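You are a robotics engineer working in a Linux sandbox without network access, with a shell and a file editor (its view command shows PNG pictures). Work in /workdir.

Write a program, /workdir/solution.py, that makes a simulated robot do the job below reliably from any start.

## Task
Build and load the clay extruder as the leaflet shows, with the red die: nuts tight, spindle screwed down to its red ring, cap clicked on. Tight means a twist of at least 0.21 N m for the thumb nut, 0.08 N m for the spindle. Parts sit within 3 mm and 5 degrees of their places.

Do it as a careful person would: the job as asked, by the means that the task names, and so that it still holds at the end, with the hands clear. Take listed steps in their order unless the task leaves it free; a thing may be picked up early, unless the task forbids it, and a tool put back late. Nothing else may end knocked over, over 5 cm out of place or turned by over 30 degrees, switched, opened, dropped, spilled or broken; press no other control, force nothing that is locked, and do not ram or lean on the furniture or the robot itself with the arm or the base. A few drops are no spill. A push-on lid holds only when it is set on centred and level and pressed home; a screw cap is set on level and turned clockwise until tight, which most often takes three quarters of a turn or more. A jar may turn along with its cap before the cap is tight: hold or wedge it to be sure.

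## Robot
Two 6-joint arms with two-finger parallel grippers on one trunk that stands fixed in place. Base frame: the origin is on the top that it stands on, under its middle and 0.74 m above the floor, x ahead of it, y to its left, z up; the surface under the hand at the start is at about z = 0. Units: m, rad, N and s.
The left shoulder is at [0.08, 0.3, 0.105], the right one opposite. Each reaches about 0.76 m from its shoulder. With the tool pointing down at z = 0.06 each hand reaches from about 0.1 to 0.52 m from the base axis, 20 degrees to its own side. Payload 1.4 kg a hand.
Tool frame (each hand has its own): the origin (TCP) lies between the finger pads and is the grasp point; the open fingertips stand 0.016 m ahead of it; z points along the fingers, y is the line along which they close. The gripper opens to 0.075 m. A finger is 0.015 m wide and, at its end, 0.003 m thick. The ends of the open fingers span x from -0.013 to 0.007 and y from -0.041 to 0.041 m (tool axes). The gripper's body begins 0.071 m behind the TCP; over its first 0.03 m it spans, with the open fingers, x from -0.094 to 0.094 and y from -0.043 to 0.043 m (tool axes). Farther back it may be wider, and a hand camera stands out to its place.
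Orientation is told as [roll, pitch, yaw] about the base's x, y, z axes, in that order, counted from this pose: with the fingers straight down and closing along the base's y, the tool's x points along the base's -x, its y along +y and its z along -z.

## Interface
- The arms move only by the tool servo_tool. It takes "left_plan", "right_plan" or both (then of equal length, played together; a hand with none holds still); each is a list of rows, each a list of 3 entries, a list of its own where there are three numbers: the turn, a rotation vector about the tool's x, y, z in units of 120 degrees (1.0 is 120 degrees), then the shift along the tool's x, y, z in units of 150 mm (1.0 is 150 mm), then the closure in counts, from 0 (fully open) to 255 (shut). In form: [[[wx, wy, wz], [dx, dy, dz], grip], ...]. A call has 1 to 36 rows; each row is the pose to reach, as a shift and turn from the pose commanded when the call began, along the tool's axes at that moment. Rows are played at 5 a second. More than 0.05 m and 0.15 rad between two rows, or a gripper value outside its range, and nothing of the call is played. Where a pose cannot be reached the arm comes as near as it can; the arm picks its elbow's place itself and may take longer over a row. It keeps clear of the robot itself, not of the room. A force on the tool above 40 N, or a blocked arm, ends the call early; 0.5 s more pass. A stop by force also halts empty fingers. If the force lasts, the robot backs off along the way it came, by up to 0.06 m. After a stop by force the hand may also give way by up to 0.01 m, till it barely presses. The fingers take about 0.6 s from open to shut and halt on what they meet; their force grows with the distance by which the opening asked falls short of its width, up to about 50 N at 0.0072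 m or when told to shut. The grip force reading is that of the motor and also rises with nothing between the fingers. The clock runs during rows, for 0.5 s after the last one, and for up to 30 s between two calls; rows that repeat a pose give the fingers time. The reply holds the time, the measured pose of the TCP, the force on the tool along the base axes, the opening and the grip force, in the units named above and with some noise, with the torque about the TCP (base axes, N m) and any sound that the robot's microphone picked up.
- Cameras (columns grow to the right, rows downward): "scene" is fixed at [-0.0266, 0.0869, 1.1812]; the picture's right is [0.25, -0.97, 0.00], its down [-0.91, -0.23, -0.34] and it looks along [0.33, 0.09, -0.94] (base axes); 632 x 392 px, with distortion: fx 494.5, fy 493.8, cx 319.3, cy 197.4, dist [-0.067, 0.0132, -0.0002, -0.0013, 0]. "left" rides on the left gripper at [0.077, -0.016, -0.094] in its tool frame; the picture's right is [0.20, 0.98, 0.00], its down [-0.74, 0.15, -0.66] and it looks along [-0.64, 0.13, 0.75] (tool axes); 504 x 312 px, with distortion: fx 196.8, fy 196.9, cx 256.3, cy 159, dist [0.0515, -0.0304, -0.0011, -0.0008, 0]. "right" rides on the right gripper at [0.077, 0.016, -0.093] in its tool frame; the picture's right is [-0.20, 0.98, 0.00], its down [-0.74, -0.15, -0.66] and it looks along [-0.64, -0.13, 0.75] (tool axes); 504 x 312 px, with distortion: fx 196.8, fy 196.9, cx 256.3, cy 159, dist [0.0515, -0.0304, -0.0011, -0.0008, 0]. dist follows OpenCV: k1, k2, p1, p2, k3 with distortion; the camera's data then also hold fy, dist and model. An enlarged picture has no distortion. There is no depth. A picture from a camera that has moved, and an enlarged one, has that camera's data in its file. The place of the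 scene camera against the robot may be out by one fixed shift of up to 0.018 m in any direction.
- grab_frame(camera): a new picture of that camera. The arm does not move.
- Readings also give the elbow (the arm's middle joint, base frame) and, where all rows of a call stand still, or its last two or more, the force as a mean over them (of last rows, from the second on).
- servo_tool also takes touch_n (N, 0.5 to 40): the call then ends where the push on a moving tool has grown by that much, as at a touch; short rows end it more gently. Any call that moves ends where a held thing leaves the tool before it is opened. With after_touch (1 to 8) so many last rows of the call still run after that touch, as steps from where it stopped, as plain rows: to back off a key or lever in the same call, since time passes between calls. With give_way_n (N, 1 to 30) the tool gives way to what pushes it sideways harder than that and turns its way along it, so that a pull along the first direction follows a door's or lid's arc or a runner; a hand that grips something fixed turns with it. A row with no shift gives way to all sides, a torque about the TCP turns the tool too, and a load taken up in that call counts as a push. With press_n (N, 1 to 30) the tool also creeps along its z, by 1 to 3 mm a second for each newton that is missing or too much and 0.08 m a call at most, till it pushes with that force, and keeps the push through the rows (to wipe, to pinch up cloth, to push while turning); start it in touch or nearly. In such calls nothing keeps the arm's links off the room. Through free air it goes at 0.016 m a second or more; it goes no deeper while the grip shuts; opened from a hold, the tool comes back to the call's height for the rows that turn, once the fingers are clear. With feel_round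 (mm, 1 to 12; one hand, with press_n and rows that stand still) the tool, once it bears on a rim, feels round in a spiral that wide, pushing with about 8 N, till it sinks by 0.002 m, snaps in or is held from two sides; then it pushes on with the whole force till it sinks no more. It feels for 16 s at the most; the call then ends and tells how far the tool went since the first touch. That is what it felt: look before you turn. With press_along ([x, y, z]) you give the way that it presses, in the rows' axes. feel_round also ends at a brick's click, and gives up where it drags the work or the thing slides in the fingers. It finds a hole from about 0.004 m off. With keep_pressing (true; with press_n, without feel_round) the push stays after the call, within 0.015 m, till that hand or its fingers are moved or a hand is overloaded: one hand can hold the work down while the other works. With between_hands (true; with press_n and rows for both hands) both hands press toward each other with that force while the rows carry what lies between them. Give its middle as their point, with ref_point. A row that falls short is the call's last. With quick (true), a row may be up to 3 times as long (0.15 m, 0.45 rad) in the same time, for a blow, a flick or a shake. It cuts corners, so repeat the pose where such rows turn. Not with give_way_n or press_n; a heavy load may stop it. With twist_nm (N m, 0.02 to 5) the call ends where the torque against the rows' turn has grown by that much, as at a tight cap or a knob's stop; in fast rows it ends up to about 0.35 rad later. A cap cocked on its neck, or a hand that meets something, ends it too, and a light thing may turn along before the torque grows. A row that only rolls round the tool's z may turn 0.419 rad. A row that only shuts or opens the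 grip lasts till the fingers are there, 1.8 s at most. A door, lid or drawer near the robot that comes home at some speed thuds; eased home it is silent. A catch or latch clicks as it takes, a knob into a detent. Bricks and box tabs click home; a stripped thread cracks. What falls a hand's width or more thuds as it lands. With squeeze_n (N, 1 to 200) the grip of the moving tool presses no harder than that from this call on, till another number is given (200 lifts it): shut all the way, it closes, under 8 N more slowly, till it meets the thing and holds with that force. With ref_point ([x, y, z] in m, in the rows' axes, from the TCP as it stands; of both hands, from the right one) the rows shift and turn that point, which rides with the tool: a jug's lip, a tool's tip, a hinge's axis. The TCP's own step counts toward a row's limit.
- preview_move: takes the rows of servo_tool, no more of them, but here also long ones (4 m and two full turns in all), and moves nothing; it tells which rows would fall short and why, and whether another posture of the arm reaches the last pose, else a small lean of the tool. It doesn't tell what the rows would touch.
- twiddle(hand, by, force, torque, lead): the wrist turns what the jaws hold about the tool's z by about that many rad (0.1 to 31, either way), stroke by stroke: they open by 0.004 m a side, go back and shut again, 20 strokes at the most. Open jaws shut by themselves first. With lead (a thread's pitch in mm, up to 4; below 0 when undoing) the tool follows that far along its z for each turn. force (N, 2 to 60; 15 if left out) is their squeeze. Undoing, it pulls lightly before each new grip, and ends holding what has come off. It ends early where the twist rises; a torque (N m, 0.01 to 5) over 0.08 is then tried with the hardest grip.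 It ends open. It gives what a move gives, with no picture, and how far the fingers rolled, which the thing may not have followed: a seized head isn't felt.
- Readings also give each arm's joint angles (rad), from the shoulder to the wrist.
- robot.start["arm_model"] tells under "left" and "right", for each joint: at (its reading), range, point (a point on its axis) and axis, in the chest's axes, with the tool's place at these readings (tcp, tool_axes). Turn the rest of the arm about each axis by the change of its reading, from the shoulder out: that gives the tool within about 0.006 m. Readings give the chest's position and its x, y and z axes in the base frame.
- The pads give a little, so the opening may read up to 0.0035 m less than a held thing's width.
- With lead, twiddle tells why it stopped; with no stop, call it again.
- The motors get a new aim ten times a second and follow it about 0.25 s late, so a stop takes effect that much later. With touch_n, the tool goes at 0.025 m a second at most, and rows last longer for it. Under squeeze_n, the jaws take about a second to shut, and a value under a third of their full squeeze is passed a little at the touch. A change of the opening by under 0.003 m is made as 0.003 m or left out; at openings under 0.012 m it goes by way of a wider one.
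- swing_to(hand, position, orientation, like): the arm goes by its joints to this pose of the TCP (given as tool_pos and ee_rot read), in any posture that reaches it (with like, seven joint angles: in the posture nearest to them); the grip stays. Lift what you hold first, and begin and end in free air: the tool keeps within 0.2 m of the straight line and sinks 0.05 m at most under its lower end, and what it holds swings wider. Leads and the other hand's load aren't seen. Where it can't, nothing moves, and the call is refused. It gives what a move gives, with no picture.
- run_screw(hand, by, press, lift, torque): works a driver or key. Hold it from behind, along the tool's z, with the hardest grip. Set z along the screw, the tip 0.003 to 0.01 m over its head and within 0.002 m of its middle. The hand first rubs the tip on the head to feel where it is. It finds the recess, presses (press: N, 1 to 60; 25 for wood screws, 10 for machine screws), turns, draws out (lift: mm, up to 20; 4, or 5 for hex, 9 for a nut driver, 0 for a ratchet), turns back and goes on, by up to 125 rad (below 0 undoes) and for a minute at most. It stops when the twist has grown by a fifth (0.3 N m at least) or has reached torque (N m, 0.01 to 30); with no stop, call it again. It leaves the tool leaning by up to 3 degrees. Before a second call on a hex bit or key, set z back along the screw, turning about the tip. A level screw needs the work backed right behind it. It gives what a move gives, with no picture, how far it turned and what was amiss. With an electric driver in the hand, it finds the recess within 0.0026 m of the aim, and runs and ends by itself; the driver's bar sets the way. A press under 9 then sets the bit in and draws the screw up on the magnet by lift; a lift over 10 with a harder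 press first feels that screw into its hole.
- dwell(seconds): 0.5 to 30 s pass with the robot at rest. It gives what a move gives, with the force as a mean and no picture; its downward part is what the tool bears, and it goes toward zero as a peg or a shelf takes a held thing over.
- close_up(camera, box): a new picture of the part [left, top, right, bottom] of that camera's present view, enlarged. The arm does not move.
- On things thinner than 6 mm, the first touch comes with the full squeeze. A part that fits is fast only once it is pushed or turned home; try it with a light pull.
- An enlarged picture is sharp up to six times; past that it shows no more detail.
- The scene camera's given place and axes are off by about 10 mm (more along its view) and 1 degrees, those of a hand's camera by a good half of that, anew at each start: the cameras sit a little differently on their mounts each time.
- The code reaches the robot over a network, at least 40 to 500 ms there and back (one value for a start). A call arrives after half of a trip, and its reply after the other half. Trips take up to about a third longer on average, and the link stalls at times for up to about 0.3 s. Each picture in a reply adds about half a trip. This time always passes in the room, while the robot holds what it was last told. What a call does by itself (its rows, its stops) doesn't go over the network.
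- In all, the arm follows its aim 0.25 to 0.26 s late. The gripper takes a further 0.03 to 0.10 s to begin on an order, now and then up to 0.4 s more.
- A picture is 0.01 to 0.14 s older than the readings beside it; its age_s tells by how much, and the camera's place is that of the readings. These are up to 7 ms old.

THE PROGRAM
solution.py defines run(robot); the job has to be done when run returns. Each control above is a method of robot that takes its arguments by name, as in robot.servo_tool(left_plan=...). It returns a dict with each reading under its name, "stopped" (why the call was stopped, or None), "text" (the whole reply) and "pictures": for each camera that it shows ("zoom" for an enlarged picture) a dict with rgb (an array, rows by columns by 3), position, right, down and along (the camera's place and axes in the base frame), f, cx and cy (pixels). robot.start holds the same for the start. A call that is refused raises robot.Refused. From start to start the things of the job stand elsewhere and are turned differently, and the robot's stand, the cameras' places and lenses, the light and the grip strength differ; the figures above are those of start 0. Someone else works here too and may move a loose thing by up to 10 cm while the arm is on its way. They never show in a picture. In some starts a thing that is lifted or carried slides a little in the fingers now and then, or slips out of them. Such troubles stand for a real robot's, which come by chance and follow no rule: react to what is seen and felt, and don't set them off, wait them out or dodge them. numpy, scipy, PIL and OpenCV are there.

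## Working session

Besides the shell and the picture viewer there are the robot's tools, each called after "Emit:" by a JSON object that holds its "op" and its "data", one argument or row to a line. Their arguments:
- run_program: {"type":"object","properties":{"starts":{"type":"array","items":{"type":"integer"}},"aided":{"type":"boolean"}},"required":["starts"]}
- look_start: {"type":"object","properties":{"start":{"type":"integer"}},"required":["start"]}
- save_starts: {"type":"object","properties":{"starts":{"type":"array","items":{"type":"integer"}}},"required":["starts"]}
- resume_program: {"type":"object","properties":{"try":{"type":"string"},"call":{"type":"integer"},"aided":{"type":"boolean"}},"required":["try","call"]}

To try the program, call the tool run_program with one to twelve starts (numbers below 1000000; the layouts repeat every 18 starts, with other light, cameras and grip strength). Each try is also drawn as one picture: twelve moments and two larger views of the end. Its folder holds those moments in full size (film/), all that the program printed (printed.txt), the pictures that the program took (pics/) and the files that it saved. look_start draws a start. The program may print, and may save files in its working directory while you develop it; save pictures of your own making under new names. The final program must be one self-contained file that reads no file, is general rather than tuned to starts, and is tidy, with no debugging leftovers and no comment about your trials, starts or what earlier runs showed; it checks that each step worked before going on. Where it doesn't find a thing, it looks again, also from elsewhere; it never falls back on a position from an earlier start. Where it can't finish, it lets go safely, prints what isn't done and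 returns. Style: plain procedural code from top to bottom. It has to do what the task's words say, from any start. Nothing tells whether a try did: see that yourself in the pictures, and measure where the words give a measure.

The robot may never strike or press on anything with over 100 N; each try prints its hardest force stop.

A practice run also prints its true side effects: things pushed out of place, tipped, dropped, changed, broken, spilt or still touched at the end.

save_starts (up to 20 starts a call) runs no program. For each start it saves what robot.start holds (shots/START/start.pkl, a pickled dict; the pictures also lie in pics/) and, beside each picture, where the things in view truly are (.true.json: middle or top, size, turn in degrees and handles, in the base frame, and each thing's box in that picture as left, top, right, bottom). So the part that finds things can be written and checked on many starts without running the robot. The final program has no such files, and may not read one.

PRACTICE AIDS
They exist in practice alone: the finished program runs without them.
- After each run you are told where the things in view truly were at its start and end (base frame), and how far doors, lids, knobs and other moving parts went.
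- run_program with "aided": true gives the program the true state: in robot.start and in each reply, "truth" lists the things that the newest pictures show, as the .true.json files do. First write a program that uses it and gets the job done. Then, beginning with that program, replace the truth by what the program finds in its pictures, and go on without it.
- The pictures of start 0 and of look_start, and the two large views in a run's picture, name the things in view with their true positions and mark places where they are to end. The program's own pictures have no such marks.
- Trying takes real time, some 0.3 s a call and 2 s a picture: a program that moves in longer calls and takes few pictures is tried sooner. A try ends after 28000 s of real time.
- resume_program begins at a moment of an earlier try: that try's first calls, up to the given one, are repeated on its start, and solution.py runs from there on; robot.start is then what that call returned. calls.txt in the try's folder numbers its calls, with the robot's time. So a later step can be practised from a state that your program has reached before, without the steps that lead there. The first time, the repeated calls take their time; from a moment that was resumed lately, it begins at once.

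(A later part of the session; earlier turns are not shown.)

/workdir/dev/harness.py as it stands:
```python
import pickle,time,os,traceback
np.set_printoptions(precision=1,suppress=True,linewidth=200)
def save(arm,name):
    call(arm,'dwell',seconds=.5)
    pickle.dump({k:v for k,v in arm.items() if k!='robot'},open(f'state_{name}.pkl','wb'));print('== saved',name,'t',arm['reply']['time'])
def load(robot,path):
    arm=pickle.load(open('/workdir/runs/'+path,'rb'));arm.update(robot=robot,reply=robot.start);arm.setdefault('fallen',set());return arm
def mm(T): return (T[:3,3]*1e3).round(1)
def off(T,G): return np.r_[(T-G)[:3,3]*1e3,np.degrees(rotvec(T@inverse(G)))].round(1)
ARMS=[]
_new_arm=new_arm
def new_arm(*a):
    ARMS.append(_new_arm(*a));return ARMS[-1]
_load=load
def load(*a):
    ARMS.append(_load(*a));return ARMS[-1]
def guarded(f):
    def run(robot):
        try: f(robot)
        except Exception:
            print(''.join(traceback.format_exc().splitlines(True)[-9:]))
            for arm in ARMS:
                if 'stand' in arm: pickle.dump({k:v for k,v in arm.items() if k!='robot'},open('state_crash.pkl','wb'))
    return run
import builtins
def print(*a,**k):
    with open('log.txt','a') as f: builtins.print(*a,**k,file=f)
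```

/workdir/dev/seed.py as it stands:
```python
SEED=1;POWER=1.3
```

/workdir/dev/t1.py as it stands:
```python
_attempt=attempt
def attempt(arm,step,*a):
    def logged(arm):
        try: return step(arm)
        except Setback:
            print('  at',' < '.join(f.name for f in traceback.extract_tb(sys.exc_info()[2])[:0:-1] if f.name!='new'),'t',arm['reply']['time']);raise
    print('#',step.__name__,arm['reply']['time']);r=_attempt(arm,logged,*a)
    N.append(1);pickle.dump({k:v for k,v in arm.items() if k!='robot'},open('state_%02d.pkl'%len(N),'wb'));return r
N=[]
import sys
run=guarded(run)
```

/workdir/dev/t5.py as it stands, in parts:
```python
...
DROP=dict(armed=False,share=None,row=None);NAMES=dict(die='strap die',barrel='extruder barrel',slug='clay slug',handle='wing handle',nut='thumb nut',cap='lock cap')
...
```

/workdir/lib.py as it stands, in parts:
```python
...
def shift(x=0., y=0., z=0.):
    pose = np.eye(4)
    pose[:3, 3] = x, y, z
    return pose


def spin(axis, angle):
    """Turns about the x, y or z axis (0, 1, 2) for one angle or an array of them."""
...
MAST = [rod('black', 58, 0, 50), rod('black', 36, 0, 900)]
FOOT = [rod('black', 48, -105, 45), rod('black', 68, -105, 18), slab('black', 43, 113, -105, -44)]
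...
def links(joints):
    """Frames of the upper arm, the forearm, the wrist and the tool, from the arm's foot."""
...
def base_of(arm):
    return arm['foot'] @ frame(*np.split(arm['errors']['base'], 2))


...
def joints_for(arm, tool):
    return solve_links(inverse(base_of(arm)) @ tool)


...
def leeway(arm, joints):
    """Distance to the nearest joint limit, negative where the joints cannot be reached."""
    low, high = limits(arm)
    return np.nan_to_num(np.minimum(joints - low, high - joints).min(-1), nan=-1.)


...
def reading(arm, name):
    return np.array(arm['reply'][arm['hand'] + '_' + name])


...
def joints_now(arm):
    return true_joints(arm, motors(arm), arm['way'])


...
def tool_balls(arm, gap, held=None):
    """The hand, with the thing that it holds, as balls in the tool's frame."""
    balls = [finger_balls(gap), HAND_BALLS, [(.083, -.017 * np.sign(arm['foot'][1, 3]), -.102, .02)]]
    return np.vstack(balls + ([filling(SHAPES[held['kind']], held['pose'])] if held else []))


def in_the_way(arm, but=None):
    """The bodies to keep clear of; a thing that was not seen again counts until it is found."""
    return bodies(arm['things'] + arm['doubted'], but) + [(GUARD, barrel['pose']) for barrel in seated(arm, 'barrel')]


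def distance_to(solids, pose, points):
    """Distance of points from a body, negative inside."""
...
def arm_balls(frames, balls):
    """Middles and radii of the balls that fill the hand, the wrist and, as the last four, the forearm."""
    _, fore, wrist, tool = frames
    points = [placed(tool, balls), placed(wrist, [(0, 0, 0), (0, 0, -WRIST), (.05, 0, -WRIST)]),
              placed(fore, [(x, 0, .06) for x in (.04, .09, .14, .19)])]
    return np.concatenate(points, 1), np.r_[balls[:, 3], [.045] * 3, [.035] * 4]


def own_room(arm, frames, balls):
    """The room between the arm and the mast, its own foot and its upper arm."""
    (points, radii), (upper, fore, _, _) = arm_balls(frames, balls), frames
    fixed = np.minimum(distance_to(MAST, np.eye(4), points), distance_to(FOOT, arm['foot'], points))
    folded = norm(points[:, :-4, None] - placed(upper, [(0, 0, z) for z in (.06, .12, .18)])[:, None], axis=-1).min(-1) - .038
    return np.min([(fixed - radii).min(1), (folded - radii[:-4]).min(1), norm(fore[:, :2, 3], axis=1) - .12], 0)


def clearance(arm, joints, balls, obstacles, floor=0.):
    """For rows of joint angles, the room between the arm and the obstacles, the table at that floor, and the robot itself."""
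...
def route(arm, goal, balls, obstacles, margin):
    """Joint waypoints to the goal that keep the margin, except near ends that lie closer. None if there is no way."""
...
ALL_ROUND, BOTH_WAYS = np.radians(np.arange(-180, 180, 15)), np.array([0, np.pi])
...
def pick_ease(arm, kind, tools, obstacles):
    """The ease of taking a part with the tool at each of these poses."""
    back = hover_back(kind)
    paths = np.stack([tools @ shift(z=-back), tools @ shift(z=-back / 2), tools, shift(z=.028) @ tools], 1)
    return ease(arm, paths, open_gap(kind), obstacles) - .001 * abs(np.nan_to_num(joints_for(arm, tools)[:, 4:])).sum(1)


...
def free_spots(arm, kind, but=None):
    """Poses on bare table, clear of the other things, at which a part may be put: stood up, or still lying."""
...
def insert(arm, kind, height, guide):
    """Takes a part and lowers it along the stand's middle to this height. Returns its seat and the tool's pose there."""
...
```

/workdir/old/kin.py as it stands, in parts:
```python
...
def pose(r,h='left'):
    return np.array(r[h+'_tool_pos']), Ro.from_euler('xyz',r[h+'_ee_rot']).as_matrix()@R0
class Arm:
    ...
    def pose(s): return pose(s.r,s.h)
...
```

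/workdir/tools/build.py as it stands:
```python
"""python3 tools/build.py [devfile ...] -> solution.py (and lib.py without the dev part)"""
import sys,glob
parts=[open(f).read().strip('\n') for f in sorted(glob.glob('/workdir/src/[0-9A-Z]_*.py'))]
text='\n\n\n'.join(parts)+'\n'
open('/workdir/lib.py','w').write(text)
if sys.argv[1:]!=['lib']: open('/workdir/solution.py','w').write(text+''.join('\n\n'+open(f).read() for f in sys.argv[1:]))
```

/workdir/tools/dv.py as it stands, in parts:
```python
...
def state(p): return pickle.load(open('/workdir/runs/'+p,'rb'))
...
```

Emit:
{"op": "run_program", "data": {
  "starts": [0,1,3,4,5,8,11,17],
  "aided": true
}}

```text
start 0: the program ran to its end; ended at 0 s after 0 calls; force stops 0; side effects: none; picture: runs/077_start0/film.png
truly, at the start (base frame, m): strap die middle [0.362, 0.547, 0.008], turned 95.0 degrees; extruder barrel middle [0.472, 0.431, 0.043], turned 148.0 degrees; clay slug middle [0.448, 0.272, 0.015], turned 134.0 degrees; clay slug middle [0.529, 0.215, 0.015], turned 136.0 degrees; piston middle [0.346, 0.642, 0.018], turned 155.0 degrees; crosshead middle [0.289, 0.06, 0.007], turned -84.0 degrees; wing handle middle [0.236, 0.282, 0.009], turned -150.0 degrees; thumb nut middle [0.231, -0.028, 0.008], turned 1.0 degrees; thumb nut middle [0.393, -0.049, 0.008], turned 118.0 degrees; spindle middle [0.183, 0.103, 0.012], turned 115.0 degrees; lock cap middle [0.185, 0.205, 0.009], turned -100.0 degrees; long ware board middle [0.48, -0.2, 0.006], turned -88.0 degrees; star die middle [0.255, 0.43, 0.008], turned -70.0 degrees; spindle block middle [0.425, 0.1, 0.017], turned -90.0 degrees; leaflet middle [0.639, 0.54, 0.133], turned -90.0 degrees; coil die middle [0.265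, 0.61, 0.008], turned -70.0 degrees
truly, at the end (base frame, m): strap die middle [0.362, 0.547, 0.008], turned 95.0 degrees; extruder barrel middle [0.472, 0.431, 0.043], turned 148.0 degrees; clay slug middle [0.448, 0.272, 0.015], turned 134.0 degrees; clay slug middle [0.529, 0.215, 0.015], turned 136.0 degrees; piston middle [0.346, 0.642, 0.018], turned 155.0 degrees; crosshead middle [0.289, 0.06, 0.007], turned -84.0 degrees; wing handle middle [0.236, 0.282, 0.009], turned -150.0 degrees; thumb nut middle [0.231, -0.028, 0.008], turned 1.0 degrees; thumb nut middle [0.393, -0.049, 0.008], turned 118.0 degrees; spindle middle [0.183, 0.103, 0.012], turned 115.0 degrees; lock cap middle [0.185, 0.205, 0.009], turned -100.0 degrees; long ware board middle [0.48, -0.2, 0.006], turned -88.0 degrees; star die middle [0.255, 0.43, 0.008], turned -70.0 degrees; spindle block middle [0.425, 0.1, 0.017], turned -90.0 degrees; leaflet middle [0.639, 0.54, 0.133], turned -90.0 degrees; coil die middle [0.265, 0.61, 0.008], turned -70.0 degrees

start 1: the program ran to its end; ended at 0 s after 0 calls; force stops 0; side effects: none; picture: runs/077_start1/film.png
truly, at the start (base frame, m): strap die middle [0.431, 0.033, 0.008], turned 131.0 degrees; extruder barrel middle [0.453, -0.112, 0.043], turned 117.0 degrees; clay slug middle [0.479, -0.2, 0.015], turned -93.0 degrees; clay slug middle [0.453, 0.118, 0.015], turned 112.0 degrees; piston middle [0.33, 0.013, 0.018], turned -92.0 degrees; crosshead middle [0.387, -0.485, 0.007], turned 170.0 degrees; wing handle middle [0.24, -0.205, 0.009], turned -71.0 degrees; thumb nut middle [0.133, -0.207, 0.008], turned 108.0 degrees; thumb nut middle [0.212, -0.513, 0.008], turned -87.0 degrees;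 spindle middle [0.242, -0.404, 0.012], turned -26.0 degrees; lock cap middle [0.229, -0.334, 0.009], turned 166.0 degrees; bagged clay middle [0.45, 0.35, 0.043], turned -94.0 degrees; spindle block middle [0.425, -0.4, 0.017], turned -90.0 degrees; coil die middle [0.265, 0.11, 0.008], turned -70.0 degrees; star die middle [0.255, -0.07, 0.008], turned -70.0 degrees; leaflet middle [0.633, 0.012, 0.133], turned -85.0 degrees
truly, at the end (base frame, m): strap die middle [0.431, 0.033, 0.008], turned 131.0 degrees; extruder barrel middle [0.453, -0.112, 0.043], turned 117.0 degrees; clay slug middle [0.479, -0.2, 0.015], turned -93.0 degrees; clay slug middle [0.453, 0.118, 0.015], turned 112.0 degrees; piston middle [0.33, 0.013, 0.018], turned -92.0 degrees; crosshead middle [0.387, -0.485, 0.007], turned 170.0 degrees; wing handle middle [0.24, -0.205, 0.009], turned -71.0 degrees; thumb nut middle [0.133, -0.207, 0.008], turned 108.0 degrees; thumb nut middle [0.212, -0.513, 0.008], turned -87.0 degrees; spindle middle [0.242, -0.404, 0.012], turned -26.0 degrees; lock cap middle [0.229, -0.334, 0.009], turned 166.0 degrees; bagged clay middle [0.45, 0.35, 0.043], turned -94.0 degrees; spindle block middle [0.425, -0.4, 0.017], turned -90.0 degrees; coil die middle [0.265, 0.11, 0.008], turned -70.0 degrees; star die middle [0.255, -0.07, 0.008], turned -70.0 degrees; leaflet middle [0.633, 0.012, 0.133], turned -85.0 degrees

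start 3: the program ran to its end; ended at 0 s after 0 calls; force stops 0; side effects: none; picture: runs/077_start3/film.png
truly, at the start (base frame, m): strap die middle [0.174, -0.071, 0.008], turned 154.0 degrees; extruder barrel middle [0.366, 0.051, 0.043], turned 20.0 degrees; clay slug middle [0.469, -0.053, 0.015], turned -175.0 degrees; clay slug middle [0.524, -0.369, 0.015], turned -121.0 degrees; piston middle [0.439, -0.165, 0.018], turned -132.0 degrees; crosshead middle [0.288, -0.479, 0.007], turned -99.0 degrees; wing handle middle [0.29, -0.313, 0.009], turned 88.0 degrees; thumb nut middle [0.216, -0.382, 0.008], turned -29.0 degrees; thumb nut middle [0.134, -0.458, 0.008], turned -165.0 degrees; spindle middle [0.302, -0.621, 0.012], turned 11.0 degrees; lock cap middle [0.465, -0.385, 0.009], turned -67.0 degrees; bagged clay middle [0.45, 0.25, 0.043], turned -94.0 degrees; spindle block middle [0.425, -0.5, 0.017], turned -90.0 degrees; star die middle [0.255, -0.17, 0.008], turned -70.0 degrees; leaflet middle [0.623, -0.065, 0.133], turned -87.0 degrees; coil die middle [0.265, 0.01, 0.008], turned -70.0 degrees
truly, at the end (base frame, m): strap die middle [0.174, -0.071, 0.008], turned 154.0 degrees; extruder barrel middle [0.366, 0.051, 0.043], turned 20.0 degrees; clay slug middle [0.469, -0.053, 0.015], turned -175.0 degrees; clay slug middle [0.524, -0.369, 0.015], turned -121.0 degrees; piston middle [0.439, -0.165, 0.018], turned -132.0 degrees; crosshead middle [0.288, -0.479, 0.007], turned -99.0 degrees; wing handle middle [0.29, -0.313, 0.009], turned 88.0 degrees; thumb nut middle [0.216, -0.382, 0.008], turned -29.0 degrees; thumb nut middle [0.134, -0.458, 0.008], turned -165.0 degrees; spindle middle [0.302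, -0.621, 0.012], turned 11.0 degrees; lock cap middle [0.465, -0.385, 0.009], turned -67.0 degrees; bagged clay middle [0.45, 0.25, 0.043], turned -94.0 degrees; spindle block middle [0.425, -0.5, 0.017], turned -90.0 degrees; star die middle [0.255, -0.17, 0.008], turned -70.0 degrees; leaflet middle [0.623, -0.065, 0.133], turned -87.0 degrees; coil die middle [0.265, 0.01, 0.008], turned -70.0 degrees

start 4: the program ran to its end; ended at 0 s after 0 calls; force stops 0; side effects: none; picture: runs/077_start4/film.png
truly, at the start (base frame, m): extruder barrel middle [0.482, -0.252, 0.043], turned -43.0 degrees; clay slug middle [0.405, -0.128, 0.015], turned -31.0 degrees; clay slug middle [0.162, -0.352, 0.015], turned -101.0 degrees; piston middle [0.502, -0.063, 0.018], turned -19.0 degrees; crosshead middle [0.348, -0.428, 0.007], turned 5.0 degrees; wing handle middle [0.185, -0.464, 0.009], turned -23.0 degrees; thumb nut middle [0.498, -0.44, 0.008], turned 127.0 degrees; thumb nut middle [0.19, -0.662, 0.008], turned 81.0 degrees; spindle middle [0.189, -0.573, 0.012], turned -101.0 degrees; lock cap middle [0.307, -0.642, 0.009], turned 177.0 degrees; bagged clay middle [0.45, 0.25, 0.043], turned -94.0 degrees; star die middle [0.255, -0.17, 0.008], turned -70.0 degrees; spindle block middle [0.425, -0.5, 0.017], turned -90.0 degrees; coil die middle [0.265, 0.01, 0.008], turned -70.0 degrees; leaflet middle [0.657, -0.069, 0.133], turned -90.0 degrees
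truly, at the end (base frame, m): extruder barrel middle [0.482, -0.252, 0.043], turned -43.0 degrees; clay slug middle [0.405, -0.128, 0.015], turned -31.0 degrees; clay slug middle [0.162, -0.352, 0.015], turned -101.0 degrees; piston middle [0.502, -0.063, 0.018], turned -19.0 degrees; crosshead middle [0.348, -0.428, 0.007], turned 5.0 degrees; wing handle middle [0.185, -0.464, 0.009], turned -23.0 degrees; thumb nut middle [0.498, -0.44, 0.008], turned 127.0 degrees; thumb nut middle [0.19, -0.662, 0.008], turned 81.0 degrees; spindle middle [0.189, -0.573, 0.012], turned -101.0 degrees; lock cap middle [0.307, -0.642, 0.009], turned 177.0 degrees; bagged clay middle [0.45, 0.25, 0.043], turned -94.0 degrees; star die middle [0.255, -0.17, 0.008], turned -70.0 degrees; spindle block middle [0.425, -0.5, 0.017], turned -90.0 degrees; coil die middle [0.265, 0.01, 0.008], turned -70.0 degrees; leaflet middle [0.657, -0.069, 0.133], turned -90.0 degrees

start 5: the program ran to its end; ended at 0 s after 0 calls; force stops 0; side effects: none; picture: runs/077_start5/film.png
truly, at the start (base frame, m): strap die middle [0.084, -0.083, 0.008], turned 104.0 degrees; extruder barrel middle [0.38, 0.045, 0.043], turned -58.0 degrees; clay slug middle [0.216, -0.383, 0.015], turned 149.0 degrees; clay slug middle [0.449, -0.07, 0.015], turned 12.0 degrees; piston middle [0.382, 0.135, 0.018], turned 58.0 degrees; crosshead middle [0.502, -0.189, 0.007], turned -87.0 degrees; wing handle middle [0.302, -0.311, 0.009], turned 111.0 degrees; thumb nut middle [0.141, -0.152, 0.008], turned 94.0 degrees; thumb nut middle [0.229, -0.234, 0.008], turned -102.0 degrees; spindle middle [0.181, -0.491, 0.012], turned 157.0 degrees; lock cap middle [0.495, -0.407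, 0.009], turned 143.0 degrees; bagged clay middle [0.45, 0.35, 0.043], turned -94.0 degrees; spindle block middle [0.425, -0.4, 0.017], turned -90.0 degrees; coil die middle [0.265, 0.11, 0.008], turned -70.0 degrees; star die middle [0.255, -0.07, 0.008], turned -70.0 degrees; leaflet middle [0.661, 0.037, 0.133], turned -88.0 degrees
truly, at the end (base frame, m): strap die middle [0.084, -0.083, 0.008], turned 104.0 degrees; extruder barrel middle [0.38, 0.045, 0.043], turned -58.0 degrees; clay slug middle [0.216, -0.383, 0.015], turned 149.0 degrees; clay slug middle [0.449, -0.07, 0.015], turned 12.0 degrees; piston middle [0.382, 0.135, 0.018], turned 58.0 degrees; crosshead middle [0.502, -0.189, 0.007], turned -87.0 degrees; wing handle middle [0.302, -0.311, 0.009], turned 111.0 degrees; thumb nut middle [0.141, -0.152, 0.008], turned 94.0 degrees; thumb nut middle [0.229, -0.234, 0.008], turned -102.0 degrees; spindle middle [0.181, -0.491, 0.012], turned 157.0 degrees; lock cap middle [0.495, -0.407, 0.009], turned 143.0 degrees; bagged clay middle [0.45, 0.35, 0.043], turned -94.0 degrees; spindle block middle [0.425, -0.4, 0.017], turned -90.0 degrees; coil die middle [0.265, 0.11, 0.008], turned -70.0 degrees; star die middle [0.255, -0.07, 0.008], turned -70.0 degrees; leaflet middle [0.661, 0.037, 0.133], turned -88.0 degrees

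start 8: the program ran to its end; ended at 0 s after 0 calls; force stops 0; side effects: none; picture: runs/077_start8/film.png
truly, at the start (base frame, m): strap die middle [0.366, 0.607, 0.008], turned -117.0 degrees; extruder barrel middle [0.493, 0.566, 0.043], turned -167.0 degrees; clay slug middle [0.293, 0.481, 0.015], turned 83.0 degrees; clay slug middle [0.437, 0.286, 0.015], turned 17.0 degrees; piston middle [0.438, 0.392, 0.018], turned -81.0 degrees; crosshead middle [0.506, 0.175, 0.007], turned 50.0 degrees; wing handle middle [0.204, 0.23, 0.009], turned 149.0 degrees; thumb nut middle [0.508, 0.281, 0.008], turned -8.0 degrees; thumb nut middle [0.277, -0.058, 0.008], turned -113.0 degrees; spindle middle [0.408, 0.131, 0.012], turned -73.0 degrees; lock cap middle [0.213, 0.149, 0.009], turned -32.0 degrees; coil die middle [0.265, 0.56, 0.008], turned -70.0 degrees; long ware board middle [0.48, -0.25, 0.006], turned -88.0 degrees; star die middle [0.255, 0.38, 0.008], turned -70.0 degrees; bagged clay middle [0.45, 0.8, 0.043], turned -94.0 degrees; spindle block middle [0.425, 0.05, 0.017], turned -90.0 degrees
truly, at the end (base frame, m): strap die middle [0.366, 0.607, 0.008], turned -117.0 degrees; extruder barrel middle [0.493, 0.566, 0.043], turned -167.0 degrees; clay slug middle [0.293, 0.481, 0.015], turned 83.0 degrees; clay slug middle [0.437, 0.286, 0.015], turned 17.0 degrees; piston middle [0.438, 0.392, 0.018], turned -81.0 degrees; crosshead middle [0.506, 0.175, 0.007], turned 50.0 degrees; wing handle middle [0.204, 0.23, 0.009], turned 149.0 degrees; thumb nut middle [0.508, 0.281, 0.008], turned -8.0 degrees; thumb nut middle [0.277, -0.058, 0.008], turned -113.0 degrees; spindle middle [0.408, 0.131, 0.012],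 turned -73.0 degrees; lock cap middle [0.213, 0.149, 0.009], turned -32.0 degrees; coil die middle [0.265, 0.56, 0.008], turned -70.0 degrees; long ware board middle [0.48, -0.25, 0.006], turned -88.0 degrees; star die middle [0.255, 0.38, 0.008], turned -70.0 degrees; bagged clay middle [0.45, 0.8, 0.043], turned -94.0 degrees; spindle block middle [0.425, 0.05, 0.017], turned -90.0 degrees

start 11: the program ran to its end; ended at 0 s after 0 calls; force stops 0; side effects: none; picture: runs/077_start11/film.png
truly, at the start (base frame, m): strap die middle [0.397, 0.634, 0.008], turned 106.0 degrees; extruder barrel middle [0.451, 0.451, 0.043], turned 35.0 degrees; clay slug middle [0.358, 0.188, 0.015], turned -84.0 degrees; clay slug middle [0.144, 0.447, 0.015], turned -115.0 degrees; piston middle [0.446, 0.344, 0.018], turned 48.0 degrees; crosshead middle [0.525, 0.215, 0.007], turned -164.0 degrees; wing handle middle [0.268, 0.262, 0.009], turned -116.0 degrees; thumb nut middle [0.338, 0.125, 0.008], turned -62.0 degrees; thumb nut middle [0.239, 0.126, 0.008], turned -156.0 degrees; spindle middle [0.09, 0.077, 0.012], turned 126.0 degrees; lock cap middle [0.415, 0.169, 0.009], turned -12.0 degrees; long ware board middle [0.48, -0.2, 0.006], turned -88.0 degrees; spindle block middle [0.425, 0.1, 0.017], turned -90.0 degrees; star die middle [0.255, 0.43, 0.008], turned -70.0 degrees; leaflet middle [0.634, 0.529, 0.133], turned -97.0 degrees; coil die middle [0.265, 0.61, 0.008], turned -70.0 degrees
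truly, at the end (base frame, m): strap die middle [0.397, 0.634, 0.008], turned 106.0 degrees; extruder barrel middle [0.451, 0.451, 0.043], turned 35.0 degrees; clay slug middle [0.358, 0.188, 0.015], turned -84.0 degrees; clay slug middle [0.144, 0.447, 0.015], turned -115.0 degrees; piston middle [0.446, 0.344, 0.018], turned 48.0 degrees; crosshead middle [0.525, 0.215, 0.007], turned -164.0 degrees; wing handle middle [0.268, 0.262, 0.009], turned -116.0 degrees; thumb nut middle [0.338, 0.125, 0.008], turned -62.0 degrees; thumb nut middle [0.239, 0.126, 0.008], turned -156.0 degrees; spindle middle [0.09, 0.077, 0.012], turned 126.0 degrees; lock cap middle [0.415, 0.169, 0.009], turned -12.0 degrees; long ware board middle [0.48, -0.2, 0.006], turned -88.0 degrees; spindle block middle [0.425, 0.1, 0.017], turned -90.0 degrees; star die middle [0.255, 0.43, 0.008], turned -70.0 degrees; leaflet middle [0.634, 0.529, 0.133], turned -97.0 degrees; coil die middle [0.265, 0.61, 0.008], turned -70.0 degrees

start 17: the program ran to its end; ended at 0 s after 0 calls; force stops 0; side effects: none; picture: runs/077_start17/film.png
truly, at the start (base frame, m): strap die middle [0.134, 0.418, 0.008], turned -53.0 degrees; extruder barrel middle [0.504, 0.22, 0.043], turned -106.0 degrees; clay slug middle [0.359, 0.462, 0.015], turned -89.0 degrees; clay slug middle [0.434, 0.475, 0.015], turned -86.0 degrees; piston middle [0.445, 0.547, 0.018], turned -118.0 degrees; crosshead middle [0.248, 0.038, 0.007], turned 41.0 degrees; wing handle middle [0.257, 0.213, 0.009], turned 58.0 degrees; thumb nut middle [0.438, 0.01, 0.008], turned -85.0 degrees; thumb nut middle [0.151, 0.226, 0.008], turned -152.0 degrees; spindle middle [0.452, 0.3, 0.014],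 turned -177.0 degrees; lock cap middle [0.38, 0.001, 0.009], turned 115.0 degrees; coil die middle [0.265, 0.61, 0.008], turned -70.0 degrees; long ware board middle [0.48, -0.2, 0.006], turned -88.0 degrees; star die middle [0.255, 0.43, 0.008], turned -70.0 degrees; bagged clay middle [0.45, 0.85, 0.043], turned -94.0 degrees; spindle block middle [0.425, 0.1, 0.017], turned -90.0 degrees
truly, at the end (base frame, m): strap die middle [0.134, 0.418, 0.008], turned -53.0 degrees; extruder barrel middle [0.504, 0.22, 0.043], turned -106.0 degrees; clay slug middle [0.359, 0.462, 0.015], turned -89.0 degrees; clay slug middle [0.434, 0.475, 0.015], turned -86.0 degrees; piston middle [0.445, 0.547, 0.018], turned -118.0 degrees; crosshead middle [0.248, 0.038, 0.007], turned 41.0 degrees; wing handle middle [0.257, 0.213, 0.009], turned 58.0 degrees; thumb nut middle [0.438, 0.01, 0.008], turned -85.0 degrees; thumb nut middle [0.151, 0.226, 0.008], turned -152.0 degrees; spindle middle [0.452, 0.3, 0.014], turned -177.0 degrees; lock cap middle [0.38, 0.001, 0.009], turned 115.0 degrees; coil die middle [0.265, 0.61, 0.008], turned -70.0 degrees; long ware board middle [0.48, -0.2, 0.006], turned -88.0 degrees; star die middle [0.255, 0.43, 0.008], turned -70.0 degrees; bagged clay middle [0.45, 0.85, 0.043], turned -94.0 degrees; spindle block middle [0.425, 0.1, 0.017], turned -90.0 degrees
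```

```bash
cd /workdir && tail -5 runs/077_start0/log.txt; python3 -c "
import pickle;s=pickle.load(open('shots/0/start.pkl','rb'));print(list(s))"
```

```text
  File "solution.py", line 2121, in call
    r=_call(arm,control,**k)
  [Previous line repeated 987 more times]
RecursionError: maximum recursion depth exceeded

['stopped', 'text', 'time', 'left_tool_pos', 'left_ee_rot', 'left_wrist_force', 'left_torque', 'left_finger_gap', 'left_grip_force', 'left_joint angles', 'left_elbow', 'right_tool_pos', 'right_ee_rot', 'right_wrist_force', 'right_torque', 'right_finger_gap', 'right_grip_force', 'right_joint angles', 'right_elbow', 'chest position', 'chest axes', 'pictures', 'arm_model']
```

```bash
cd /workdir && grep -n "_call\b\|_follow\b\|_bring\b\|_recover\b" dev/log.py dev/t1.py; sed -n '70,$p' dev/log.py | cut -c1-220; sed -i 's/\b_call\b/_call5/g; s/\b_follow\b/_follow5/g; s/\b_bring\b/_bring5/g; s/\b_recover\b/_recover5/g' dev/t5.py; python3 tools/build.py dev/harness.py dev/log.py dev/t1.py dev/seed.py dev/t5.py
```

```text
dev/log.py:72:_call=call
dev/log.py:74:    r=_call(arm,control,**k)
dev/log.py:78:_follow=follow
dev/log.py:80:    q0=motors(arm);t=arm['reply']['time'];r=_follow(arm,path,*a,**k)
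    return r
_wrap('ring_height',lambda r,t,arm:print('  ring %.1f'%(r*1e3),_truth(arm,'spindle')))
_call=call
def call(arm,control,**k):
    r=_call(arm,control,**k)
    if r.get('heard'): print('  HEARD',r['heard'],r['time'])
    if r.get('stopped') and 'twist_nm' not in k: print('  STOP',r['stopped'][:70],r['time'])
    return r
_follow=follow
def follow(arm,path,*a,**k):
    q0=motors(arm);t=arm['reply']['time'];r=_follow(arm,path,*a,**k)
    with open('moves.pkl','ab') as f: pickle.dump(dict(q0=q0,path=np.array(path),q1=motors(arm),aim=arm['aim'],held=arm['held'] and arm['held']['kind'],hand=arm['hand'],t=t,t1=arm['reply']['time'],k=k,r=r),f)
    return r
```

Emit:
{"op": "run_program", "data": {
  "starts": [0],
  "aided": true
}}

```text
start 0: the program ran to its end; ended at 1760 s after 1071 calls; force stops 0; side effects: extruder handle is still touched; extruder slug was dropped, not set down; extruder nut was dropped, not set down; extruder piston was dropped, not set down; picture: runs/078_start0/film.png
truly, at the start (base frame, m): strap die middle [0.362, 0.547, 0.008], turned 95.0 degrees; extruder barrel middle [0.472, 0.431, 0.043], turned 148.0 degrees; clay slug middle [0.448, 0.272, 0.015], turned 134.0 degrees; clay slug middle [0.529, 0.215, 0.015], turned 136.0 degrees; piston middle [0.346, 0.642, 0.018], turned 155.0 degrees; crosshead middle [0.289, 0.06, 0.007], turned -84.0 degrees; wing handle middle [0.236, 0.282, 0.009], turned -150.0 degrees; thumb nut middle [0.231, -0.028, 0.008], turned 1.0 degrees; thumb nut middle [0.393, -0.049, 0.008], turned 118.0 degrees; spindle middle [0.183, 0.103, 0.012], turned 115.0 degrees; lock cap middle [0.185, 0.205, 0.009], turned -100.0 degrees; long ware board middle [0.48, -0.2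, 0.006], turned -88.0 degrees; star die middle [0.255, 0.43, 0.008], turned -70.0 degrees; spindle block middle [0.425, 0.1, 0.017], turned -90.0 degrees; leaflet middle [0.639, 0.54, 0.133], turned -90.0 degrees; coil die middle [0.265, 0.61, 0.008], turned -70.0 degrees
truly, at the end (base frame, m): strap die middle [0.36, 0.301, 0.06], turned 90.0 degrees; extruder barrel middle [0.475, 0.267, 0.028], turned -88.0 degrees; clay slug middle [0.52, 0.474, 0.015], turned -175.0 degrees; clay slug middle [0.339, 0.47, 0.015], turned 179.0 degrees; piston middle [0.524, 0.345, 0.021], turned 45.0 degrees; crosshead middle [0.289, 0.06, 0.007], turned -84.0 degrees; wing handle middle [0.145, 0.233, 0.037], turned 146.0 degrees; thumb nut middle [0.176, 0.024, 0.008], turned -21.0 degrees; thumb nut middle [0.419, 0.512, 0.008], turned 179.0 degrees; spindle middle [0.086, 0.122, 0.013], turned 173.0 degrees; star die middle [0.255, 0.43, 0.008], turned -70.0 degrees; coil die middle [0.265, 0.61, 0.008], turned -70.0 degrees
```

```bash
cd /workdir; cat > tools/drops.sh <<'E'
#!/bin/bash
# usage: drops.sh NNN -> one line per test drop
cd /workdir
for d in runs/$1_*; do echo "=== $d"; grep "DROP [a-z]\|RESULT\|Setback\|Error\|line [0-9]" $d/log.txt | grep -v "TEST DROP" | sed 's/the arm was stopped on its way/STOP/;s/; the commanded pose.*//;s/Setback: /  ! /' | awk '/^  DROP/{printf "%s", $0; next} {print}' | sed -E 's/ +/ /g' | cut -c1-${2:-190}; done
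E
chmod +x tools/drops.sh; tools/drops.sh 078
```

```text
=== runs/078_start0
 DROP die row 24 [294.5 104.4 51.3] t 229.5 calls 135RESULT die True 178 s 
 DROP barrel row 17 [363.2 297. 111.4] t 341.0 calls 199 ! the tipped barrel lies where the fingers cannot take it.
 ! the tipped barrel lies where the fingers cannot take it.
 ! the tipped barrel lies where the fingers cannot take it.
RESULT barrel False 114 s [([0.475, 0.329, 0.029], 90.0, 90)]
 DROP slug row 6 [321.3 508.9 47.5] t 451.0 calls 266RESULT slug True 90 s 
 DROP slug row 16 [463. 300.4 189.2] t 542.5 calls 319RESULT slug True 97 s 
 DROP piston row 25 [413.4 321.9 144.9] t 659.3 calls 401 ! the tipped piston lies where the fingers cannot take it.
 ! the tipped piston lies where the fingers cannot take it.
 ! the tipped piston lies where the fingers cannot take it.
RESULT piston False 184 s [([0.524, 0.345, 0.021], 45.0, 146)]
 DROP nut row 16 [427.7 232.3 155.3] t 831.8 calls 514RESULT nut True 116 s 
 DROP nut row 7 [412.7 409.7 153.3] t 941.3 calls 580RESULT nut True 82 s 
 DROP spindle row 3 [284. 216.9 84.1] t 1039.4 calls 638RESULT spindle True 139 s 
 DROP handle row 23 [362.2 -20.4 120.5] t 1205.9 calls 741 ! there is no clear way for the arm.
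 ! there is no clear way for the arm.
 ! there is no clear way for the arm.
 ! there is no clear way for the arm.
 ! there is no clear way for the arm.
RESULT handle False 110 s [([0.353, -0.048, 0.031], 160.0, 0)]
 ! the cap is not to be found.
 ! the cap is not to be found.
 ! the cap is not to be found.
 ! the cap is not to be found.
RESULT cap False 519 s [([0.187, 0.205, 0.009], -100.0, 0)]
```

```bash
cd /workdir && ls runs/078_start0/*.pkl | xargs -n1 basename | tr '\n' ' '; grep -n -A22 "DROP barrel" runs/078_start0/log.txt | cut -c1-170; grep -n -A22 "DROP handle" runs/078_start0/log.txt | cut -c1-170
```

```text
moves.pkl samples.pkl state_01.pkl state_02.pkl state_03.pkl state_04.pkl state_05.pkl state_06.pkl state_07.pkl state_08.pkl state_09.pkl state_10.pkl state_11.pkl state_12.pkl state_13.pkl state_14.pkl state_15.pkl state_16.pkl state_drop_136.pkl state_drop_200.pkl state_drop_267.pkl state_drop_320.pkl state_drop_402.pkl state_drop_515.pkl state_drop_581.pkl state_drop_639.pkl state_drop_742.pkl 34:  DROP barrel row 17 [363.2 297.  111.4] t 341.0 calls 199
35-  at travel < bring < bring < insert < seat_barrel t 341.9
36-Setback: the arm was stopped on its way (TEST DROP).
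37-  NOT HOLDING barrel 0.0
38-  NOT HOLDING barrel 0.0
39-  not seen handle kept
40-  fallen 348 left tipped barrel  0.68 [468. 325.  28.] tilt 90 [([0.475, 0.329, 0.029], 90.0, 90)]
41-  fallen 359 left tipped barrel listed 0.55 [469. 325.  28.] tilt 90 [([0.475, 0.329, 0.029], 90.0, 90)]
42-  detour tipped barrel room -11.0 lean 126 [175.  708.   85.2]
43-  detour slug room 11.1 lean 0 [195.3 548.1   0. ]
44-  held 379 slug gap 41.1 fit 0.66/96 [-0.2  0.6 11.8] lean -5.3 side 0.4 [([0.45, 0.267, 0.035], 132.0, 1)]
45-  grasp 359 slug True lean 0 [445.6 262.5  -2.8] at 0 yaw -60  gap 41.1
46-  laid [195.3 548.1  34. ]
47-  fallen 405 left tipped barrel listed 0.62 [469. 325.  28.] tilt 90 [([0.475, 0.329, 0.029], 90.0, 90)]
48-  detour tipped barrel room -10.9 lean 126 [175.  708.   85.2]
49-  at choose_move < take < insert < seat_barrel t 404.9
50-Setback: the tipped barrel lies where the fingers cannot take it.
51-  fallen 411 left tipped barrel listed 0.65 [469. 323.  28.] tilt 90 [([0.475, 0.329, 0.029], 90.0, 90)]
52-  detour tipped barrel room -11.0 lean 126 [175.  708.   85.2]
53-  at choose_move < take < insert < seat_barrel t 410.7
54-Setback: the tipped barrel lies where the fingers cannot take it.
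55-  fallen 416 left tipped barrel listed 0.59 [469. 326.  28.] tilt 90 [([0.475, 0.329, 0.029], 90.0, 90)]
56-  detour tipped barrel room -10.7 lean 126 [175.  708.   85.2]
261:  DROP handle row 23 [362.2 -20.4 120.5] t 1205.9 calls 741
262-  at travel < step t 1206.7
263-Setback: the arm was stopped on its way (TEST DROP).
264-  NOT HOLDING handle 0.0
265-  NOT HOLDING handle 0.0
266-  not seen crosshead kept
267-  fallen 1214 left handle  0.58 [343. -50.   9.] tilt 0 [([0.353, -0.049, 0.009], 160.0, 0)]
268-  not seen crosshead kept
269-  fallen 1219 left handle listed 0.65 [344. -51.   9.] tilt 0 [([0.353, -0.049, 0.009], 160.0, 0)]
270-  fallen 1225 left handle listed 0.44 [345. -52.   8.] tilt 0 [([0.353, -0.049, 0.009], 160.0, 0)]
271-  held 1240 handle gap 26.9 fit 0.90/160 [ 1.2  0.1 13. ] lean 52.6 side 0.6 [([0.353, -0.048, 0.03], 160.0, 0)]
272-  grasp 1219 handle True lean 52 [345.1 -52.   -0.6] at 4 yaw 180  gap 26.9
273-  at travel < lay_down < put_aside < step t 1240.5
274-Setback: there is no clear way for the arm.
275-Setback: there is no clear way for the arm.
276-Setback: there is no clear way for the arm.
277-# stand_back 1240.5
278-  at travel < lay_down < put_aside < recover < recover < stand_back t 1240.5
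279-Setback: there is no clear way for the arm.
280-Setback: there is no clear way for the arm.
281-RESULT handle False 110 s [([0.353, -0.048, 0.031], 160.0, 0)]
282-# dry_cap 1240.5
283-  fallen 1276 left spindle listed 0.52 [ 80. 121.  12.] tilt 82 [([0.086, 0.122, 0.013], 173.0, 82)]
```

View /workdir/runs/078_start0/film.png

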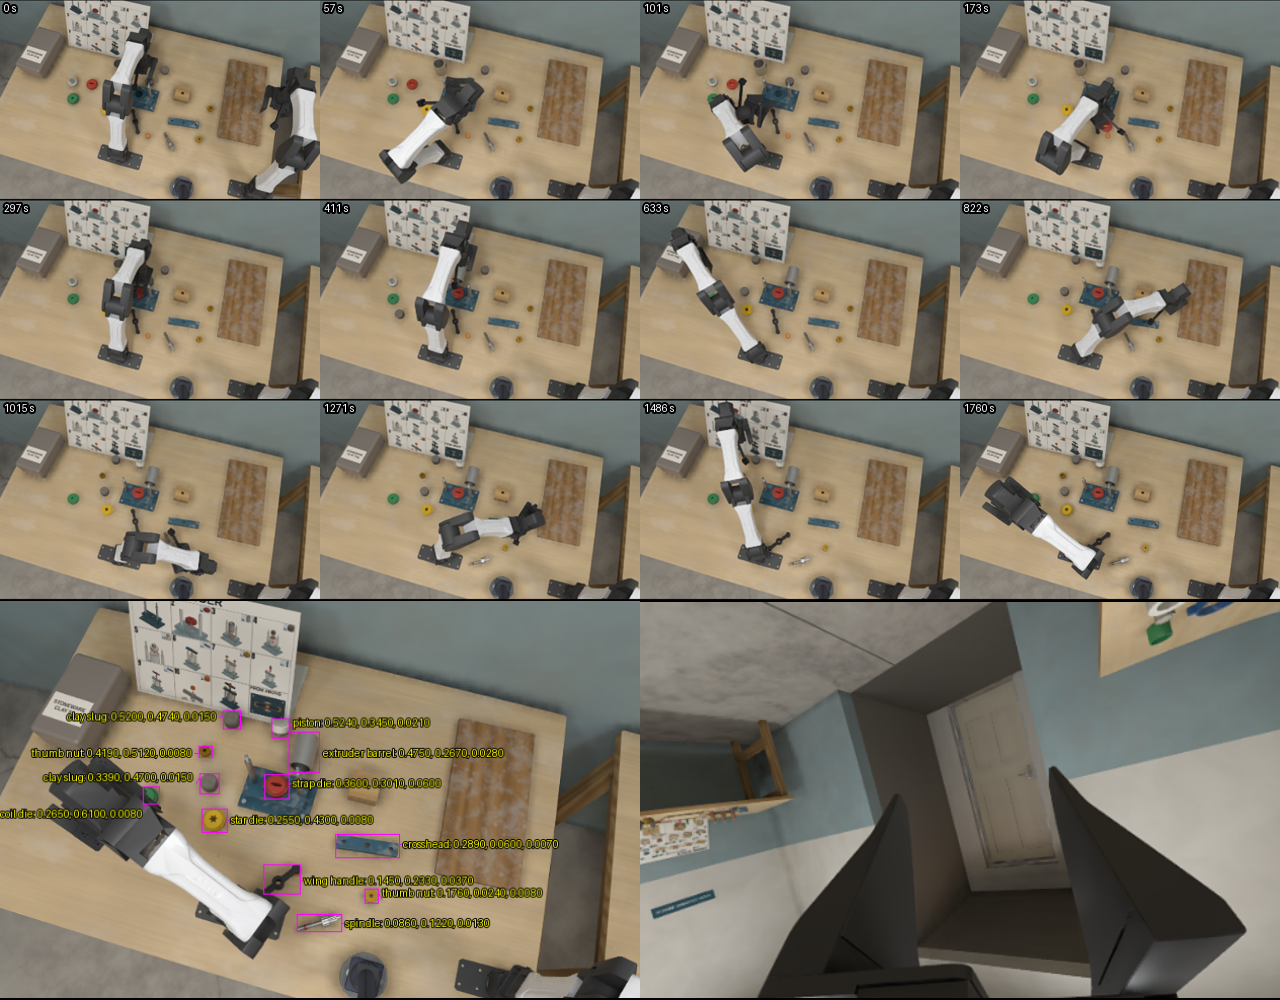

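```bash
cd /workdir && cat > /tmp/a.py <<'E'
import sys;sys.path.insert(0,'/workdir/tools')
from dv import *
import lib
arm=state('078_start0/state_14.pkl');print(arm['held'] and arm['held']['kind'])
if not arm['held']:
    for n in range(10,17): a=state('078_start0/state_%02d.pkl'%n);print(n,a['held'] and a['held']['kind'],a['reply']['time'])
    arm=state('078_start0/state_13.pkl')
kind=arm['held']['kind'];spots=free_spots(arm,kind)
tools=np.vstack([spots@spin(2,yaw)@inverse(arm['held']['pose']) for yaw in BOTH_WAYS]);e=pick_ease(arm,kind,tools,in_the_way(arm));print(len(tools),(e>0).sum(),np.sort(e)[-5:])
balls=tool_balls(arm,reading(arm,'finger_gap'),arm['held']);q0=joints_now(arm);print('now',q0,leeway(arm,q0),clearance(arm,q0,balls,in_the_way(arm)))
for i in np.argsort(-e)[:4]:
    g=joints_for(arm,shift(z=.025)@tools[i]);t=time.time();print(tools[i][:3,3],g,clearance(arm,g,balls,in_the_way(arm)),[route(arm,g,balls,in_the_way(arm),m) is not None for m in (.025,.0075)],time.time()-t)
E
python3 /tmp/a.py
```

```text
handle
720 0 [-0. -0. -0. -0. -0.]
now [-1.05  0.27  2.07  0.04  0.52  0.49] 0.6496653507600942 [0.01]
[ 0.1  -0.11  0.02] [-1.62  0.13  2.24 -0.05  0.44  0.38] [-0.1] [False, False] 7.479022741317749
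[ 0.1  -0.11  0.02] [-1.62  0.13  2.24 -0.05  0.44  0.38] [-0.1] [False, False] 8.198371171951294
[ 0.1  -0.11  0.02] [-1.44  0.07  2.33 -0.18 -0.11 -0.08] [0.] [True, True] 0.3525071144104004
[ 0.1  -0.11  0.02] [-1.44  0.07  2.33 -0.18 -0.11 -0.08] [0.] [True, True] 0.3654654026031494
```

```bash
cd /workdir && cat >> /tmp/a.py <<'E'
np.set_printoptions(precision=4)
i=np.argmax(e);g=joints_for(arm,shift(z=.025)@tools[i]);fr=base_of(arm)@np.array(links(g[None]))
for b in (balls,tool_balls(arm,.044)):
    P,R=arm_balls(fr,b);print(own_room(arm,fr,b),(distance_to(MAST,np.eye(4),P)-R).min(),(distance_to(FOOT,arm['foot'],P)-R).min(),(P[...,2]-R).min(),clearance(arm,g,b,[]),clearance(arm,g,b,in_the_way(arm)))
print(e[i],spots[i%len(spots)][:3,3],len(np.unique(spots[:,:2,3],axis=0)),np.unique(spots[:,:2,3].round(2),axis=0)[:12].tolist())
E
sed -i 's/^for i in np.argsort(-e)\[:4\]:/for i in []:/' /tmp/a.py; python3 /tmp/a.py
```

```text
handle
720 0 [-0. -0. -0. -0. -0.]
now [-1.05  0.27  2.07  0.04  0.52  0.49] 0.6496653507600942 [0.01]
[-0.0398] -0.039840322408810455 0.17318877532385243 0.022208338886409554 [-0.0996] [-0.0996]
[-0.0398] -0.039840322408810455 0.17318877532385243 0.022208338886409554 [-0.0996] [-0.0996]
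-0.0016391383184446932 [ 0.1  -0.12  0.  ] 30 [[0.06, -0.13], [0.08, -0.13], [0.08, -0.12], [0.1, -0.13], [0.1, -0.12], [0.1, -0.11], [0.1, -0.1], [0.1, -0.09], [0.12, -0.14], [0.12, -0.13], [0.12, -0.12], [0.12, -0.11]]
```

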